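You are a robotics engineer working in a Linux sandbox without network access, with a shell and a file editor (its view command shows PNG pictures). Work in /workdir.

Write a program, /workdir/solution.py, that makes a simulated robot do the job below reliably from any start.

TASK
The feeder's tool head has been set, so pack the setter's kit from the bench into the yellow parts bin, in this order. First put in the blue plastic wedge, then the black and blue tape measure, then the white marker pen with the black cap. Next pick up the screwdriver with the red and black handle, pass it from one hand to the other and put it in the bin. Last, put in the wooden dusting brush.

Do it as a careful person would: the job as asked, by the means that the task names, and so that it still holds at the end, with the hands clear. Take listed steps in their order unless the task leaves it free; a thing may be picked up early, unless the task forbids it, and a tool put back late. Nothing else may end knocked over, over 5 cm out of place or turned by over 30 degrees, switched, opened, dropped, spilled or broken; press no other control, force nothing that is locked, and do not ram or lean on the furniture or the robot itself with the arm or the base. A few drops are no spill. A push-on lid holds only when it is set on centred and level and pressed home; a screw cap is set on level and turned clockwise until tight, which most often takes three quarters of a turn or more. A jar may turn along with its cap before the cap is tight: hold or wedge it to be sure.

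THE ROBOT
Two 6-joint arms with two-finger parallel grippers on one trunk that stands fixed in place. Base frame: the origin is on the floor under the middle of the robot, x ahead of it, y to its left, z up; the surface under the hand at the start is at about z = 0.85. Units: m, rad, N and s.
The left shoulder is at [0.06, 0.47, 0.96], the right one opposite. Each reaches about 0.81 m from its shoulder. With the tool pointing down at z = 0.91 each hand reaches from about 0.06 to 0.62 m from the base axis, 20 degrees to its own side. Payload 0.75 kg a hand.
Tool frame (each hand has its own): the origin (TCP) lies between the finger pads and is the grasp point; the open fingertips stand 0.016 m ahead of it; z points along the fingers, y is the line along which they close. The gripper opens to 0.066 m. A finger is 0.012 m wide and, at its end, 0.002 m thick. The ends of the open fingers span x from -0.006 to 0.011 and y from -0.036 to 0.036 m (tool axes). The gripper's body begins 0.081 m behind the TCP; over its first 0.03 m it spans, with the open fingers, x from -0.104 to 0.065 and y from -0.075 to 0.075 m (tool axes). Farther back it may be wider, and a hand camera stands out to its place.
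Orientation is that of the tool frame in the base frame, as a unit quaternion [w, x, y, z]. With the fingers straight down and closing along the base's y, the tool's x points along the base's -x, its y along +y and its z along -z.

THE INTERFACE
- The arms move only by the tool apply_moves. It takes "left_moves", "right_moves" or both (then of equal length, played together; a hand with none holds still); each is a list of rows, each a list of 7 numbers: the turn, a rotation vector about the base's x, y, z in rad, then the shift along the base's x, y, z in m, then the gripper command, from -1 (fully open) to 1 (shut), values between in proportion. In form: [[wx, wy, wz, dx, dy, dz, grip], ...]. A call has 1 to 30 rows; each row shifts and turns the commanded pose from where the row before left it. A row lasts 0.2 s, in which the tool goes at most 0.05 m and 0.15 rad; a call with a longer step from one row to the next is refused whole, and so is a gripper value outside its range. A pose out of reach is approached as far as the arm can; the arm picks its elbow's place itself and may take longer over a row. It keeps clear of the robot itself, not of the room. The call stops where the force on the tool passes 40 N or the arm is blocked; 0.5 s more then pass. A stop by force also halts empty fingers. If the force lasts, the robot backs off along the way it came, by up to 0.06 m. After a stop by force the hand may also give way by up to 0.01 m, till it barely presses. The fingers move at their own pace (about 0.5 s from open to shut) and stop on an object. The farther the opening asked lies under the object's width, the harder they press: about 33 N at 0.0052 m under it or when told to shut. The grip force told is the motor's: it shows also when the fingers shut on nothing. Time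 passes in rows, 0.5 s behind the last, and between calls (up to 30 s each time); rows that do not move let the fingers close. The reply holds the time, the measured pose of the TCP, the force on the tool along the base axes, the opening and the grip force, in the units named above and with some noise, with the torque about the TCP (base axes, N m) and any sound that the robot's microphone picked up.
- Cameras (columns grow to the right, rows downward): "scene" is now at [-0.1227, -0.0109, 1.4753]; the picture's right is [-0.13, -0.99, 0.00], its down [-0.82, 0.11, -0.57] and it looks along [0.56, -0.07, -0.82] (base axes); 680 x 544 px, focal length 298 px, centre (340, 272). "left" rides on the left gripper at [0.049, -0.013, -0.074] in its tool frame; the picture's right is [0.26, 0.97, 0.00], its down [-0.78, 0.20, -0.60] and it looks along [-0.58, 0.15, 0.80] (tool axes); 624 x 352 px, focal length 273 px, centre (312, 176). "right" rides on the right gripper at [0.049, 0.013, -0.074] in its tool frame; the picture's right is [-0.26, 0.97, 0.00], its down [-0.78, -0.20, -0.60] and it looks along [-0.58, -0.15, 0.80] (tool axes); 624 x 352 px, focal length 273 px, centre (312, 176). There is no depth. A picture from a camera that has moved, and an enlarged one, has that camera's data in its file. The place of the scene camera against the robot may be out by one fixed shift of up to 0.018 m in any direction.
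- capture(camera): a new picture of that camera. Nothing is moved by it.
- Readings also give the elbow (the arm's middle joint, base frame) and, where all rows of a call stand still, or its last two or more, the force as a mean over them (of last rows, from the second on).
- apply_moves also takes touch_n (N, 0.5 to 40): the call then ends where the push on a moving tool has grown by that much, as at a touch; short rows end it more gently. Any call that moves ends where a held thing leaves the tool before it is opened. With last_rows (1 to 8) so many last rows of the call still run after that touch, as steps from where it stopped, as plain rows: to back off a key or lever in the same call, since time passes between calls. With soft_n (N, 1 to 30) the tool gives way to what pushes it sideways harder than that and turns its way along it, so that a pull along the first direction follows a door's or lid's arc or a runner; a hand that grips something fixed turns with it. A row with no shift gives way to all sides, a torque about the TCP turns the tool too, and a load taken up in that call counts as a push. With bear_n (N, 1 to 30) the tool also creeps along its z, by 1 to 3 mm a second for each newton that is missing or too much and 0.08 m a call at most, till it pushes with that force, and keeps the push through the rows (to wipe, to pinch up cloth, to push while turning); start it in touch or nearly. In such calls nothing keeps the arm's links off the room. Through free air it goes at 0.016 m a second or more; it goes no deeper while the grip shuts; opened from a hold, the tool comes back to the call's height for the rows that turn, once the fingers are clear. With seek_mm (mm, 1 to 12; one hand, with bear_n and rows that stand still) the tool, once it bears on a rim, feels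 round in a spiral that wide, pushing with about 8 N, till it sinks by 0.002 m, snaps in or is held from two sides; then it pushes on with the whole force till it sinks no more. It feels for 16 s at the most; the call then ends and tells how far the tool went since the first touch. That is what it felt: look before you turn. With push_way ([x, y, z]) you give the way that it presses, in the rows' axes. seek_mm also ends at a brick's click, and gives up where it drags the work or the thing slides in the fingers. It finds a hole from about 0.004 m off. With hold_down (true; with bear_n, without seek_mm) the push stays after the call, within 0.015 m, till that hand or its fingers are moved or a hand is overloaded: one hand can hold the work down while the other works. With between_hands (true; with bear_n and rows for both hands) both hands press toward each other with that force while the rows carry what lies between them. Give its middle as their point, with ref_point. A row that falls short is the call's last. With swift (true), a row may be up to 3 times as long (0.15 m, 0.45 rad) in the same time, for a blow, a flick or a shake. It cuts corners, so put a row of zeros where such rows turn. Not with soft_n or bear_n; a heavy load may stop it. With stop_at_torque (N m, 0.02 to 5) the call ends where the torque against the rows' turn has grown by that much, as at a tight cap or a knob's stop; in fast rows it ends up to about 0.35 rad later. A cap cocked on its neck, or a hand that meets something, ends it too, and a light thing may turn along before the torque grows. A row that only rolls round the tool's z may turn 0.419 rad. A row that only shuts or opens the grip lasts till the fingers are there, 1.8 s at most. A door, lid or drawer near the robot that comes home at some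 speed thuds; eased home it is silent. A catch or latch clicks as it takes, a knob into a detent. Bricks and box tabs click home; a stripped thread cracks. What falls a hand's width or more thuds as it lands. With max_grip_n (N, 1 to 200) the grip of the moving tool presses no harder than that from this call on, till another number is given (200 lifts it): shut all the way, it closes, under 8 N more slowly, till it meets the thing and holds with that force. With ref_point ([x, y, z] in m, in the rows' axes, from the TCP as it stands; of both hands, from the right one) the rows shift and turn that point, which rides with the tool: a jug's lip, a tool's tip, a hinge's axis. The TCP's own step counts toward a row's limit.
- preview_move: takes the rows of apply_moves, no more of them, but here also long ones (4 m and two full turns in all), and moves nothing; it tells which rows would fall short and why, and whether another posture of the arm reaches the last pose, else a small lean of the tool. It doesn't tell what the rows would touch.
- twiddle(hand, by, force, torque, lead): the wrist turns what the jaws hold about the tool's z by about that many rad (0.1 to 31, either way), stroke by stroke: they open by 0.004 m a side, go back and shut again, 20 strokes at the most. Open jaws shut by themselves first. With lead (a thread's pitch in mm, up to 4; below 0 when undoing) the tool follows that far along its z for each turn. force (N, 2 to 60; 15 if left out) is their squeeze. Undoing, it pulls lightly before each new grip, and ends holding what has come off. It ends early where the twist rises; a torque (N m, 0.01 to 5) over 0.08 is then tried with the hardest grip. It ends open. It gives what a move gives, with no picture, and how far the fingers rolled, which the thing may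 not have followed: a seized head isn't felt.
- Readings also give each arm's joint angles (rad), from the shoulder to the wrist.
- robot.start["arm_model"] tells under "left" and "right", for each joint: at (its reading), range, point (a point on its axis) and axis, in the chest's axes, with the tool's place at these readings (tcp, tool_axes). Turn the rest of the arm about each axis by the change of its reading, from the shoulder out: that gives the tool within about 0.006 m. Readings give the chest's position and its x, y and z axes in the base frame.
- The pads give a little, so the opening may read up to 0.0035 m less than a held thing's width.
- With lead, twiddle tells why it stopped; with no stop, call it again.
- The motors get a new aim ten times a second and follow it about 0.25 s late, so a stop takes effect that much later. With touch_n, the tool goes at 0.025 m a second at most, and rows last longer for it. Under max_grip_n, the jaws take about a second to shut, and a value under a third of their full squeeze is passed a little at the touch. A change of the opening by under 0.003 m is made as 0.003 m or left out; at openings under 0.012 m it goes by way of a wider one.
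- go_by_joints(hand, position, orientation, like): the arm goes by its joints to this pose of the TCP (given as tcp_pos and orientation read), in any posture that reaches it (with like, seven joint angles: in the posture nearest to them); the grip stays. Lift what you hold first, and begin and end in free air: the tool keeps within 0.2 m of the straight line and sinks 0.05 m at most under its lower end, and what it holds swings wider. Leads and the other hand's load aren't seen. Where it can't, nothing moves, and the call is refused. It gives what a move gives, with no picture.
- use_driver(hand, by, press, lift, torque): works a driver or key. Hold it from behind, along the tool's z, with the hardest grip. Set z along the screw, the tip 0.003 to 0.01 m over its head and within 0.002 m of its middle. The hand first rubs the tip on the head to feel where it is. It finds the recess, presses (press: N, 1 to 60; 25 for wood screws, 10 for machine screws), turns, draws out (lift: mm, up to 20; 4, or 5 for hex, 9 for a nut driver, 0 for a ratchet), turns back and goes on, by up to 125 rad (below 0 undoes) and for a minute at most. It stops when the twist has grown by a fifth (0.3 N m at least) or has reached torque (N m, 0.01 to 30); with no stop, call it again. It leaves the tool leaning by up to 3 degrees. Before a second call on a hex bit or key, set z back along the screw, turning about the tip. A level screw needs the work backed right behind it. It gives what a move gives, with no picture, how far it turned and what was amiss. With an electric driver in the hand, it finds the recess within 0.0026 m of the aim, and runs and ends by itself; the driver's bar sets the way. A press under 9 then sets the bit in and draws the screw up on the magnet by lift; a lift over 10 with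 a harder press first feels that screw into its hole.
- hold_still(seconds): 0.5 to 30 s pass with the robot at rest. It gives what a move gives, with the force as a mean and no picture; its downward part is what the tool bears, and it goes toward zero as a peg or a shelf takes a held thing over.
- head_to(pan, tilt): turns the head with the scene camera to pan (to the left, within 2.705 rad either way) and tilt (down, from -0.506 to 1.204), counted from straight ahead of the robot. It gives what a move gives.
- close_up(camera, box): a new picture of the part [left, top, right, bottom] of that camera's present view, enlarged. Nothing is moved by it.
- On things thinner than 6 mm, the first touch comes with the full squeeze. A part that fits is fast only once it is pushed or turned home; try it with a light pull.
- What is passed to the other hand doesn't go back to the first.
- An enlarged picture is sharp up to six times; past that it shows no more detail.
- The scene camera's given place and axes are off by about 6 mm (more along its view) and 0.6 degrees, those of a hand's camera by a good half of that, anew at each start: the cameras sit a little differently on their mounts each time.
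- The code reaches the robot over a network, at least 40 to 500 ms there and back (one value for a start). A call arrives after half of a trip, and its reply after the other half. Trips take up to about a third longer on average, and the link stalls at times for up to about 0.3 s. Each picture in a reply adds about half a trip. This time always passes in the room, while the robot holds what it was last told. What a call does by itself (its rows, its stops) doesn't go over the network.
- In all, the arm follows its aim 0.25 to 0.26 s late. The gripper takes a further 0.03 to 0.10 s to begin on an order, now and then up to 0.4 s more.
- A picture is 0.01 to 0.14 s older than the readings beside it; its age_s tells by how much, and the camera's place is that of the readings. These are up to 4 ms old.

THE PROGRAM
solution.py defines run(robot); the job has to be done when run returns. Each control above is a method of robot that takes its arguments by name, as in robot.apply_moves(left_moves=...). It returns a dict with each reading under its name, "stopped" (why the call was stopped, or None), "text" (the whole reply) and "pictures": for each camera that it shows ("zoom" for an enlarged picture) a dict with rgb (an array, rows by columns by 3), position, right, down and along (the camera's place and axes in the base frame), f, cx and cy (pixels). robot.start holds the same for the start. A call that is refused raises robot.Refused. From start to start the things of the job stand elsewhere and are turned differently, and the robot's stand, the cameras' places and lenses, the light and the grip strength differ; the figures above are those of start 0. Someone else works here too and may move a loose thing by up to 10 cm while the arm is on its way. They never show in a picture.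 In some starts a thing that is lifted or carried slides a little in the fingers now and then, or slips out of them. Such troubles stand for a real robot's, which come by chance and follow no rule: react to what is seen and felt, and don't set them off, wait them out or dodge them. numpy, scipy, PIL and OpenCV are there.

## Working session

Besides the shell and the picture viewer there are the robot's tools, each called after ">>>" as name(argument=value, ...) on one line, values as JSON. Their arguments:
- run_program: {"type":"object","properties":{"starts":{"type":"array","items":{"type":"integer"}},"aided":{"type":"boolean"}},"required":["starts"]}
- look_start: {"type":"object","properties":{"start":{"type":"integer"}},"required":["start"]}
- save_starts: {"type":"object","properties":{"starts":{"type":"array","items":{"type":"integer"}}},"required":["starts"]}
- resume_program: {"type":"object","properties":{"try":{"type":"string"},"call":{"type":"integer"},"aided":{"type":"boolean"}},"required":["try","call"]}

Start 0 reads:
t: 0.0
left_tcp_pos: [0.2665, 0.1158, 1.1617]
left_orientation: [-0.003, 0.0, 1.0, 0.004]
left_force: [0.1, 0.8, 0.4]
left_torque: [0.06, 0.02, -0.01]
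left_finger_gap: 0.066
left_finger_force: 0.0
left_joint angles: [1.044, 0.286, 0.0, 0.834, 0.0, 2.032, 1.042]
left_elbow: [0.1311, 0.3471, 1.231]
right_tcp_pos: [0.2576, -0.1334, 1.1616]
right_orientation: [-0.002, 0.0, 1.0, -0.004]
right_force: [-0.2, 0.6, -0.3]
right_torque: [0.02, -0.03, -0.06]
right_finger_gap: 0.066
right_finger_force: 0.1
right_joint angles: [1.04, 0.195, 0.0, 0.969, 0.0, 1.988, 1.038]
right_elbow: [0.119, -0.3689, 1.243]
chest position: [0.0, 0.0002, 0.96]
chest axes: [[1.0, -0.0002, 0.0], [0.0002, 1.0, 0.0], [0.0, 0.0, 1.0]]
head pan, tilt: [-0.129, 0.969]
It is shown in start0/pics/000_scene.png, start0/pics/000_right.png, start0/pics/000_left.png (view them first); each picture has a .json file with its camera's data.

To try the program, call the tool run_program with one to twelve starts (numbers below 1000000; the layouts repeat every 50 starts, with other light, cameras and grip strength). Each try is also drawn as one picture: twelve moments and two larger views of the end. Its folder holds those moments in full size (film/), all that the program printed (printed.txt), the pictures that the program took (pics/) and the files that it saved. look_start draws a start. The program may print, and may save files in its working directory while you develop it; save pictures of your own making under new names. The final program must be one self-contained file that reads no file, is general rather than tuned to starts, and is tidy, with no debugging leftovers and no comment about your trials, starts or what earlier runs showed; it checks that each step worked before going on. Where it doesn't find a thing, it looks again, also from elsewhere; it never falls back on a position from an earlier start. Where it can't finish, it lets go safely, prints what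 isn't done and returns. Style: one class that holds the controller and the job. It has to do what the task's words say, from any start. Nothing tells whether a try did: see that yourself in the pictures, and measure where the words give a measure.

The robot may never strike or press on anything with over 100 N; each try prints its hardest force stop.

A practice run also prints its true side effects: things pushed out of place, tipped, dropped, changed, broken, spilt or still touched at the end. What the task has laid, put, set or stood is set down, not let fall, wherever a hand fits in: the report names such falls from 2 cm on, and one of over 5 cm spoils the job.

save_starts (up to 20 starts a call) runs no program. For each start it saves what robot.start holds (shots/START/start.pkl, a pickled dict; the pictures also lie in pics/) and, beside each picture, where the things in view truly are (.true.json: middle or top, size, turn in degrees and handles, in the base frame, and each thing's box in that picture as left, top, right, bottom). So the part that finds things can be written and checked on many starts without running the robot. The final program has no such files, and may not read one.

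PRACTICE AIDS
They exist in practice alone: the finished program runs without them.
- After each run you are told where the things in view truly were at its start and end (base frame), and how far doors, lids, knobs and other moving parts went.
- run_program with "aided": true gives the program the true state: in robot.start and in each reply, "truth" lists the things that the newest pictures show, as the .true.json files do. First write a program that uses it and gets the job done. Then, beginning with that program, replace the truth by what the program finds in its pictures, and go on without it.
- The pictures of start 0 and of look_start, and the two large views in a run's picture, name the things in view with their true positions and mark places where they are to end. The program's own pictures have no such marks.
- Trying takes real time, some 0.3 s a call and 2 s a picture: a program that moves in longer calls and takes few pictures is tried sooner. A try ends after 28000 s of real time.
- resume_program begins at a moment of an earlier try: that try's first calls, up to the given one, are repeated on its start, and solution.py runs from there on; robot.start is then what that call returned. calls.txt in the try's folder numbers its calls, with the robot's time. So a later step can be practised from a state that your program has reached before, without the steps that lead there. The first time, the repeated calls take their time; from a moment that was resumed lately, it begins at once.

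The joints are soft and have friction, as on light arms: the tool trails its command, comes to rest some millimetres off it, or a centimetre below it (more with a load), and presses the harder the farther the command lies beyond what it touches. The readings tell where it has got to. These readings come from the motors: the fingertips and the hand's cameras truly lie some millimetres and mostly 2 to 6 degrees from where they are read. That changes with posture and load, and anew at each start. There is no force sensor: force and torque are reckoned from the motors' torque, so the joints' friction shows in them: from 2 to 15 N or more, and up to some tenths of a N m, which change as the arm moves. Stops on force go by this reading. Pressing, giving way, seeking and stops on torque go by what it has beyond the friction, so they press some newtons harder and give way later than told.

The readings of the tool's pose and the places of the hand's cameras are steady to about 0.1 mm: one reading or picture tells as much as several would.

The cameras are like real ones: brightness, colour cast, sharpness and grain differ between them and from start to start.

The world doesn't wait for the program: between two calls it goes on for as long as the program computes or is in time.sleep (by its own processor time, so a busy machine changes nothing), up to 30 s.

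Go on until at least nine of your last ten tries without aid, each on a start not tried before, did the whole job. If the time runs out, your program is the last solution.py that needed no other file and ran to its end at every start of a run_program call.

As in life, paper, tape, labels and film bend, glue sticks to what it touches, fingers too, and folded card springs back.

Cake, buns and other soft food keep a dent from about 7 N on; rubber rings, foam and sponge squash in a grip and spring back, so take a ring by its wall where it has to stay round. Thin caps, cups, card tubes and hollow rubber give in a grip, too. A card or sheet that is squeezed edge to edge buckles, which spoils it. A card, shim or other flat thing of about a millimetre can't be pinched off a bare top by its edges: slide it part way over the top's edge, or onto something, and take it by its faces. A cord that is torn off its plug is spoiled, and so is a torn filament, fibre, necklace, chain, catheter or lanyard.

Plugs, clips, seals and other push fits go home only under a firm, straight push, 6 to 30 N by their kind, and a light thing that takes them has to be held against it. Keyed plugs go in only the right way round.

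```bash
cd /workdir && ls -laR . | head -50 && cat start0/pics/*.json; nproc; free -g; python3 -c "import cv2, scipy, numpy; print(cv2.__version__, scipy.__version__, numpy.__version__)"; pip list 2>/dev/null | head -80
```

```text
.:
total 16
drwxr-xr-x  4 agent agent 4096 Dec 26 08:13 .
drwxr-xr-x 22 root  root  4096 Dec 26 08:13 ..
drwxr-xr-x  2 agent agent 4096 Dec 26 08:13 pics
drwxr-xr-x  3 agent agent 4096 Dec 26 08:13 start0

./pics:
total 8
drwxr-xr-x 2 agent agent 4096 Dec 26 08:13 .
drwxr-xr-x 4 agent agent 4096 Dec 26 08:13 ..

./start0:
total 12
drwxr-xr-x 3 agent agent 4096 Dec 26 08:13 .
drwxr-xr-x 4 agent agent 4096 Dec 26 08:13 ..
drwxr-xr-x 2 agent agent 4096 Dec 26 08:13 pics

./start0/pics:
total 1168
drwxr-xr-x 2 agent agent   4096 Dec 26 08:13 .
drwxr-xr-x 3 agent agent   4096 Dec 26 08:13 ..
-rw-r--r-- 1 agent agent    195 Jan  1  1970 000_left.json
-rw-r--r-- 1 agent agent 307375 Jan  1  1970 000_left.png
-rw-r--r-- 1 agent agent    200 Jan  1  1970 000_right.json
-rw-r--r-- 1 agent agent 302738 Jan  1  1970 000_right.png
-rw-r--r-- 1 agent agent    200 Jan  1  1970 000_scene.json
-rw-r--r-- 1 agent agent 560817 Jan  1  1970 000_scene.png
{"position": [0.218, 0.1019, 1.236], "right": [-0.2561, 0.9666, 0.0111], "down": [0.7787, 0.1995, 0.595], "along": [0.5728, 0.1611, -0.8037], "f": 273.3, "cx": 312.0, "cy": 176.0, "age_s": 0.093}{"position": [0.2097, -0.1199, 1.2358], "right": [0.2541, 0.9671, -0.0091], "down": [0.7785, -0.199, 0.5953], "along": [0.5739, -0.1583, -0.8035], "f": 273.3, "cx": 312.0, "cy": 176.0, "age_s": 0.075}{"position": [-0.1227, -0.0109, 1.4753], "right": [-0.1292, -0.9916, 0.0], "down": [-0.8175, 0.1065, -0.566], "along": [0.5613, -0.0731, -0.8244], "f": 297.7, "cx": 340.0, "cy": 272.0, "age_s": 0.075}2
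               total        used        free      shared  buff/cache   available
Mem:               3           0           3           0           0           3
Swap:              0           0           0
4.12.0 1.16.1 2.3.5
```

View /workdir/start0/pics/000_scene.png

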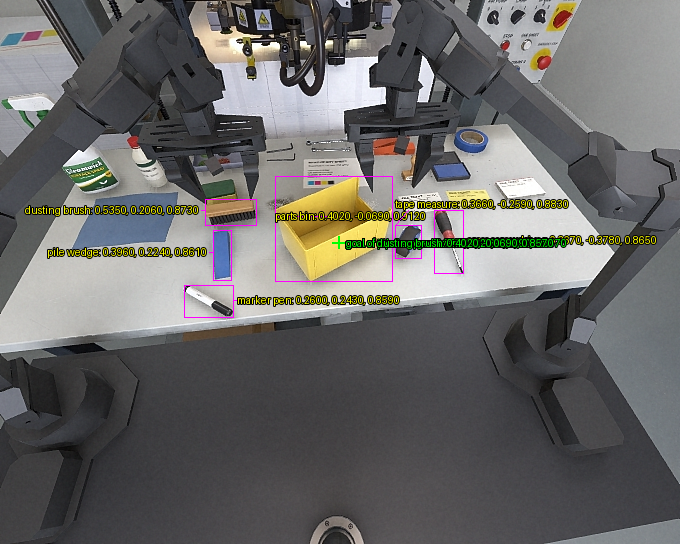

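View /workdir/start0/pics/000_right.png

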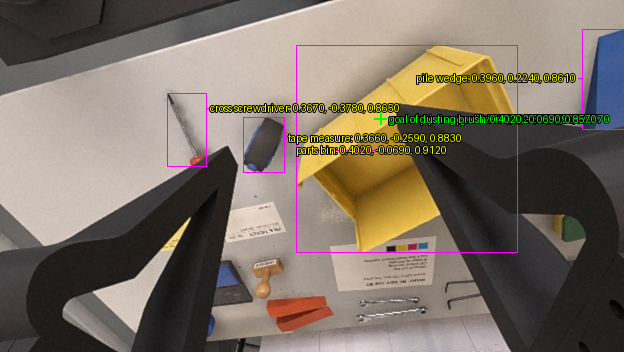

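View /workdir/start0/pics/000_left.png

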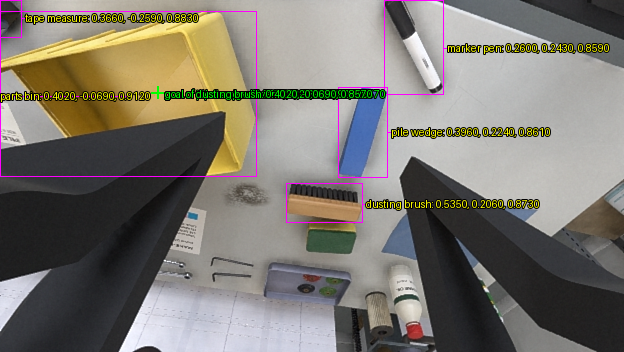

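>>> save_starts(starts=[0,1,2,3,4,5,6,7,8,9,10,11,12,13,14,15,16,17,18,19])

```text
shots/0: start.pkl, pics/000_scene.true.json, pics/000_right.true.json, pics/000_left.true.json
shots/1: start.pkl, pics/000_scene.true.json, pics/000_right.true.json, pics/000_left.true.json
shots/2: start.pkl, pics/000_scene.true.json, pics/000_right.true.json, pics/000_left.true.json
shots/3: start.pkl, pics/000_scene.true.json, pics/000_right.true.json, pics/000_left.true.json
shots/4: start.pkl, pics/000_scene.true.json, pics/000_right.true.json, pics/000_left.true.json
shots/5: start.pkl, pics/000_scene.true.json, pics/000_right.true.json, pics/000_left.true.json
shots/6: start.pkl, pics/000_scene.true.json, pics/000_right.true.json, pics/000_left.true.json
shots/7: start.pkl, pics/000_scene.true.json, pics/000_right.true.json, pics/000_left.true.json
shots/8: start.pkl, pics/000_scene.true.json, pics/000_right.true.json, pics/000_left.true.json
shots/9: start.pkl, pics/000_scene.true.json, pics/000_right.true.json, pics/000_left.true.json
shots/10: start.pkl, pics/000_scene.true.json, pics/000_right.true.json, pics/000_left.true.json
shots/11: start.pkl, pics/000_scene.true.json, pics/000_right.true.json, pics/000_left.true.json
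shots/12: start.pkl, pics/000_scene.true.json, pics/000_right.true.json, pics/000_left.true.json
shots/13: start.pkl, pics/000_scene.true.json, pics/000_right.true.json, pics/000_left.true.json
shots/14: start.pkl, pics/000_scene.true.json, pics/000_right.true.json, pics/000_left.true.json
shots/15: start.pkl, pics/000_scene.true.json, pics/000_right.true.json, pics/000_left.true.json
shots/16: start.pkl, pics/000_scene.true.json, pics/000_right.true.json, pics/000_left.true.json
shots/17: start.pkl, pics/000_scene.true.json, pics/000_right.true.json, pics/000_left.true.json
shots/18: start.pkl, pics/000_scene.true.json, pics/000_right.true.json, pics/000_left.true.json
shots/19: start.pkl, pics/000_scene.true.json, pics/000_right.true.json, pics/000_left.true.json
```

>>> look_start(start=1)

```text
t: 0.0
left_tcp_pos: [0.2639, 0.1212, 1.1616]
left_orientation: [-0.003, 0.0, 1.0, 0.005]
left_force: [0.5, 0.1, 0.8]
left_torque: [-0.02, -0.01, -0.01]
left_finger_gap: 0.0661
left_finger_force: 0.1
left_joint angles: [1.042, 0.258, 0.0, 0.878, 0.0, 2.018, 1.042]
left_elbow: [0.128, 0.3539, 1.2352]
right_tcp_pos: [0.3006, -0.4703, 1.1585]
right_orientation: [-0.003, 0.002, 1.0, -0.001]
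right_force: [0.1, -0.3, 1.0]
right_torque: [0.02, -0.03, -0.01]
right_finger_gap: 0.0661
right_finger_force: 0.0
right_joint angles: [0.0, -0.335, 0.0, 1.583, -0.002, 1.901, 0.003]
right_elbow: [0.0169, -0.47, 1.263]
chest position: [0.0, 0.0001, 0.9599]
chest axes: [[1.0, 0.0, 0.0], [0.0, 1.0, 0.0], [0.0, 0.0, 1.0]]
head pan, tilt: [0.009, 1.011]
pictures: runs/002_start1/pics/000_scene.png, runs/002_start1/pics/000_right.png, runs/002_start1/pics/000_left.png
```

```bash
cd /workdir && ls shots/0 shots/0/pics runs runs/*; cat shots/0/pics/000_scene.true.json; echo; python3 -c "
import pickle
d=pickle.load(open('shots/0/start.pkl','rb'))
for k,v in d.items():
    if k=='pictures':
        for c,p in v.items(): print(c,{a:(b if a!='rgb' else b.shape) for a,b in p.items()})
    else: print(repr(k),':',v)
"
```

```text
runs:
002_start1

runs/002_start1:
pics

shots/0:
pics
start.pkl

shots/0/pics:
000_left.json
000_left.png
000_left.true.json
000_right.json
000_right.png
000_right.true.json
000_scene.json
000_scene.png
000_scene.true.json
{"time_s": 0.0, "things": [{"name": "pile wedge", "centre": [0.396, 0.224, 0.861], "size": [0.14, 0.038, 0.022], "yaw": 5.0, "tilt": 0, "foot_top_z": [0.85, 0.872], "box": [213, 230, 231, 280]}, {"name": "parts bin", "centre": [0.402, -0.069, 0.912], "size": [0.15, 0.235, 0.125], "yaw": 25.0, "tilt": 0, "foot_top_z": [0.85, 0.975], "handles": [[0.451, -0.173, 0.915]], "box": [275, 176, 392, 281]}, {"name": "tape measure", "centre": [0.366, -0.259, 0.883], "size": [0.072, 0.032, 0.067], "yaw": -43.0, "tilt": 1, "foot_top_z": [0.85, 0.917], "box": [395, 225, 421, 258]}, {"name": "marker pen", "centre": [0.26, 0.243, 0.859], "size": [0.135, 0.02, 0.018], "yaw": -126.0, "tilt": 0, "foot_top_z": [0.85, 0.868], "box": [184, 285, 233, 317]},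 {"name": "cross screwdriver", "centre": [0.367, -0.378, 0.865], "size": [0.204, 0.034, 0.031], "yaw": 179.0, "tilt": 0, "foot_top_z": [0.85, 0.881], "handles": [[0.423, -0.379, 0.865]], "box": [434, 210, 463, 273]}, {"name": "dusting brush", "centre": [0.535, 0.206, 0.873], "size": [0.13, 0.036, 0.046], "yaw": -85.0, "tilt": 0, "foot_top_z": [0.85, 0.896], "box": [205, 199, 256, 225]}]}
'stopped' : None
'text' : t: 0.0
left_tcp_pos: [0.2665, 0.1158, 1.1617]
left_orientation: [-0.003, 0.0, 1.0, 0.004]
left_force: [0.1, 0.8, 0.4]
left_torque: [0.06, 0.02, -0.01]
left_finger_gap: 0.066
left_finger_force: 0.0
left_joint angles: [1.044, 0.286, 0.0, 0.834, 0.0, 2.032, 1.042]
left_elbow: [0.1311, 0.3471, 1.231]
right_tcp_pos: [0.2576, -0.1334, 1.1616]
right_orientation: [-0.002, 0.0, 1.0, -0.004]
right_force: [-0.2, 0.6, -0.3]
right_torque: [0.02, -0.03, -0.06]
right_finger_gap: 0.066
right_finger_force: 0.1
right_joint angles: [1.04, 0.195, 0.0, 0.969, 0.0, 1.988, 1.038]
right_elbow: [0.119, -0.3689, 1.243]
chest position: [0.0, 0.0002, 0.96]
chest axes: [[1.0, -0.0002, 0.0], [0.0002, 1.0, 0.0], [0.0, 0.0, 1.0]]
head pan, tilt: [-0.129, 0.969]
't' : 0.0
'left_tcp_pos' : [0.2665, 0.1158, 1.1617]
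'left_orientation' : [-0.003, 0.0, 1.0, 0.004]
'left_force' : [0.1, 0.8, 0.4]
'left_torque' : [0.06, 0.02, -0.01]
'left_finger_gap' : 0.066
'left_finger_force' : 0.0
'left_joint angles' : [1.044, 0.286, 0.0, 0.834, 0.0, 2.032, 1.042]
'left_elbow' : [0.1311, 0.3471, 1.231]
'right_tcp_pos' : [0.2576, -0.1334, 1.1616]
'right_orientation' : [-0.002, 0.0, 1.0, -0.004]
'right_force' : [-0.2, 0.6, -0.3]
'right_torque' : [0.02, -0.03, -0.06]
'right_finger_gap' : 0.066
'right_finger_force' : 0.1
'right_joint angles' : [1.04, 0.195, 0.0, 0.969, 0.0, 1.988, 1.038]
'right_elbow' : [0.119, -0.3689, 1.243]
'chest position' : [0.0, 0.0002, 0.96]
'chest axes' : [[1.0, -0.0002, 0.0], [0.0002, 1.0, 0.0], [0.0, 0.0, 1.0]]
'head pan, tilt' : [-0.129, 0.969]
scene {'position': array([-0.1227, -0.0109,  1.4753]), 'right': array([-0.1292, -0.9916,  0.    ]), 'down': array([-0.8175,  0.1065, -0.566 ]), 'along': array([ 0.5613, -0.0731, -0.8244]), 'f': 297.7, 'cx': 340.0, 'cy': 272.0, 'age_s': 0.075, 'rgb': (544, 680, 3)}
right {'position': array([ 0.2097, -0.1199,  1.2358]), 'right': array([ 0.2541,  0.9671, -0.0091]), 'down': array([ 0.7785, -0.199 ,  0.5953]), 'along': array([ 0.5739, -0.1583, -0.8035]), 'f': 273.3, 'cx': 312.0, 'cy': 176.0, 'age_s': 0.075, 'rgb': (352, 624, 3)}
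left {'position': array([0.218 , 0.1019, 1.236 ]), 'right': array([-0.2561,  0.9666,  0.0111]), 'down': array([0.7787, 0.1995, 0.595 ]), 'along': array([ 0.5728,  0.1611, -0.8037]), 'f': 273.3, 'cx': 312.0, 'cy': 176.0, 'age_s': 0.093, 'rgb': (352, 624, 3)}
'arm_model' : {'left': {'at': [1.04318, 0.28606, 0.00017, 0.83479, 0.00035, 2.03121, 1.04179], 'range': [[-3.05433, 3.05433], [-1.81514, 1.22173], [0.0, 0.0], [0.03491, 3.10669], [-3.05433, 3.05433], [-1.8326, 2.19911], [-3.05433, 3.05433]], 'point': [[0.06, 0.47, -0.0481], [0.06, 0.47, 0.0], [0.06, 0.47, 0.0], [0.1314, 0.3475, 0.271], [0.2221, 0.1919, 0.358], [0.2674, 0.1141, 0.4015], [0.2668, 0.115, 0.2967]], 'axis': [[0.0, 0.0, -1.0], [0.864, 0.5035, 0.0], [0.0, 0.0, 0.0], [0.864, 0.5035, 0.0], [-0.4534, 0.778, -0.4349], [0.8641, 0.5034, -0.0004], [0.0056, -0.0089, 0.9999]], 'slides': [False, False, False, False, False, False, False], 'tcp': [0.2664, 0.1159, 0.2018], 'tool_axes': [[-1.0, 0.0006, 0.0048], [0.0007, 1.0, 0.0089], [-0.0048, 0.0089, -0.9999]]}, 'right': {'at': [1.04057, 0.19565, 0.0, 0.96831, -0.00087, 1.9881, 1.03865], 'range': [[-3.05433, 3.05433], [-1.81514, 1.22173], [0.0, 0.0], [0.03491, 3.10669], [-3.05433, 3.05433], [-1.8326, 2.19911], [-3.05433, 3.05433]], 'point': [[0.06, -0.47, -0.048], [0.06, -0.47, 0.0], [0.06, -0.47, 0.0], [0.119, -0.3693, 0.2827], [0.2119, -0.2108, 0.3618], [0.2584, -0.1316, 0.4014], [0.2579, -0.1326, 0.2966]], 'axis': [[0.0, 0.0, 1.0], [-0.8627, 0.5057, 0.0], [0.0, 0.0, 0.0], [-0.8627, 0.5057, 0.0], [0.4644, 0.7923, 0.3956], [-0.8626, 0.506, -0.0008], [-0.0047, -0.0096, -0.9999]], 'slides': [False, False, False, False, False, False, False], 'tcp': [0.2575, -0.1335, 0.2017], 'tool_axes': [[-1.0, -0.0009, 0.0039], [-0.0009, 1.0, -0.0096], [-0.0039, -0.0096, -0.9999]]}}
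```

```bash
cd /workdir && mkdir -p tmp && python3 -c "
import cv2, numpy as np
for g in range(0,20,6):
    ims=[cv2.imread(f'shots/{i}/pics/000_scene.png')[40:400] for i in range(g,min(g+6,20))]
    while len(ims)<6: ims.append(ims[0]*0)
    cv2.imwrite(f'tmp/m{g}.png',np.vstack([np.hstack(ims[i:i+2]) for i in (0,2,4)]))
"
```

```text
(no output)
```

View /workdir/tmp/m0.png

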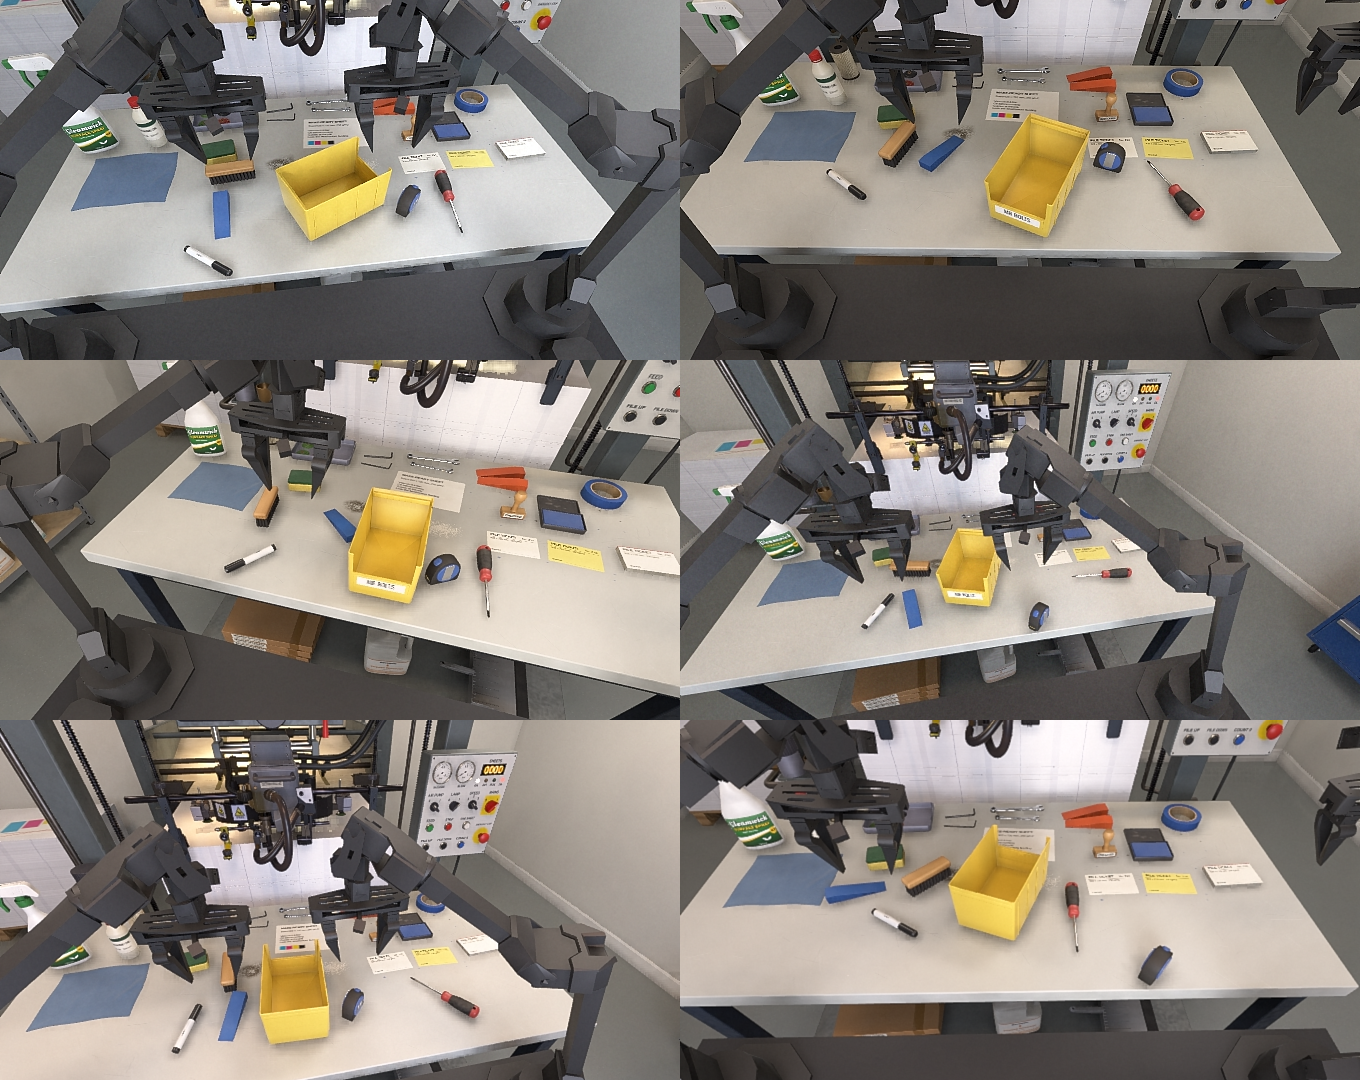

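View /workdir/tmp/m6.png

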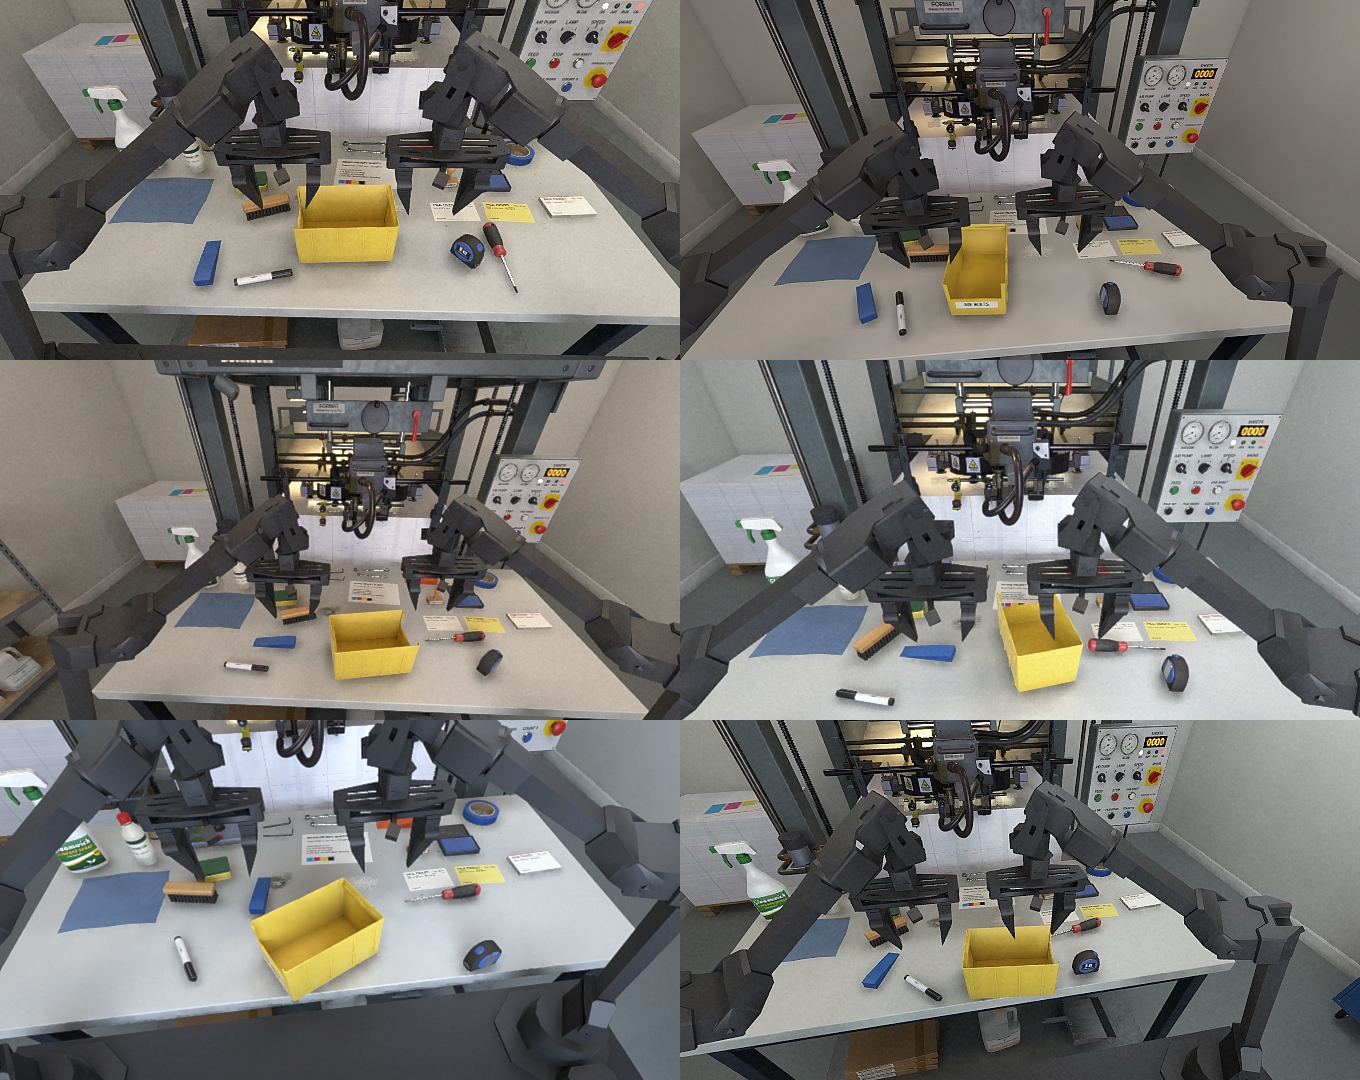

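```bash
cd /workdir && python3 -c "
import json,pickle
for i in range(20):
    d=pickle.load(open(f'shots/{i}/start.pkl','rb'))
    T={}
    for c in ['scene','left','right']:
        for t in json.load(open(f'shots/{i}/pics/000_{c}.true.json'))['things']: T[t['name']]=t
    print(i,'L',d['left_tcp_pos'],'R',d['right_tcp_pos'],d['head pan, tilt'],d['chest position'], d['pictures']['scene']['f'],d['pictures']['left']['f'])
    for n in sorted(T):
        t=T[n]; print('    %-18s'%n,t['centre'],t['size'],t['yaw'],t['tilt'],t['foot_top_z'],t.get('handles',''))
"
```

```text
0 L [0.2665, 0.1158, 1.1617] R [0.2576, -0.1334, 1.1616] [-0.129, 0.969] [0.0, 0.0002, 0.96] 297.7 273.3
    cross screwdriver  [0.367, -0.378, 0.865] [0.204, 0.034, 0.031] 179.0 0 [0.85, 0.881] [[0.423, -0.379, 0.865]]
    dusting brush      [0.535, 0.206, 0.873] [0.13, 0.036, 0.046] -85.0 0 [0.85, 0.896] 
    marker pen         [0.26, 0.243, 0.859] [0.135, 0.02, 0.018] -126.0 0 [0.85, 0.868] 
    parts bin          [0.402, -0.069, 0.912] [0.15, 0.235, 0.125] 25.0 0 [0.85, 0.975] [[0.451, -0.173, 0.915]]
    pile wedge         [0.396, 0.224, 0.861] [0.14, 0.038, 0.022] 5.0 0 [0.85, 0.872] 
    tape measure       [0.366, -0.259, 0.883] [0.072, 0.032, 0.067] -43.0 1 [0.85, 0.917] 
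1 L [0.2639, 0.1212, 1.1616] R [0.3006, -0.4703, 1.1585] [0.009, 1.011] [0.0, 0.0001, 0.9599] 325.0 273.3
    cross screwdriver  [0.383, -0.373, 0.865] [0.204, 0.034, 0.031] 23.0 0 [0.85, 0.881] [[0.331, -0.395, 0.865]]
    dusting brush      [0.51, 0.315, 0.873] [0.13, 0.036, 0.046] 161.0 0 [0.85, 0.896] 
    marker pen         [0.382, 0.424, 0.859] [0.135, 0.02, 0.018] -127.0 0 [0.85, 0.868] 
    parts bin          [0.372, -0.045, 0.912] [0.15, 0.235, 0.125] -114.0 0 [0.85, 0.975] [[0.267, 0.001, 0.915]]Traceback (most recent call last):
  File "<string>", line 10, in <module>
    t=T[n]; print('    %-18s'%n,t['centre'],t['size'],t['yaw'],t['tilt'],t['foot_top_z'],t.get('handles',''))
                                            ~^^^^^^^^
KeyError: 'size'
```

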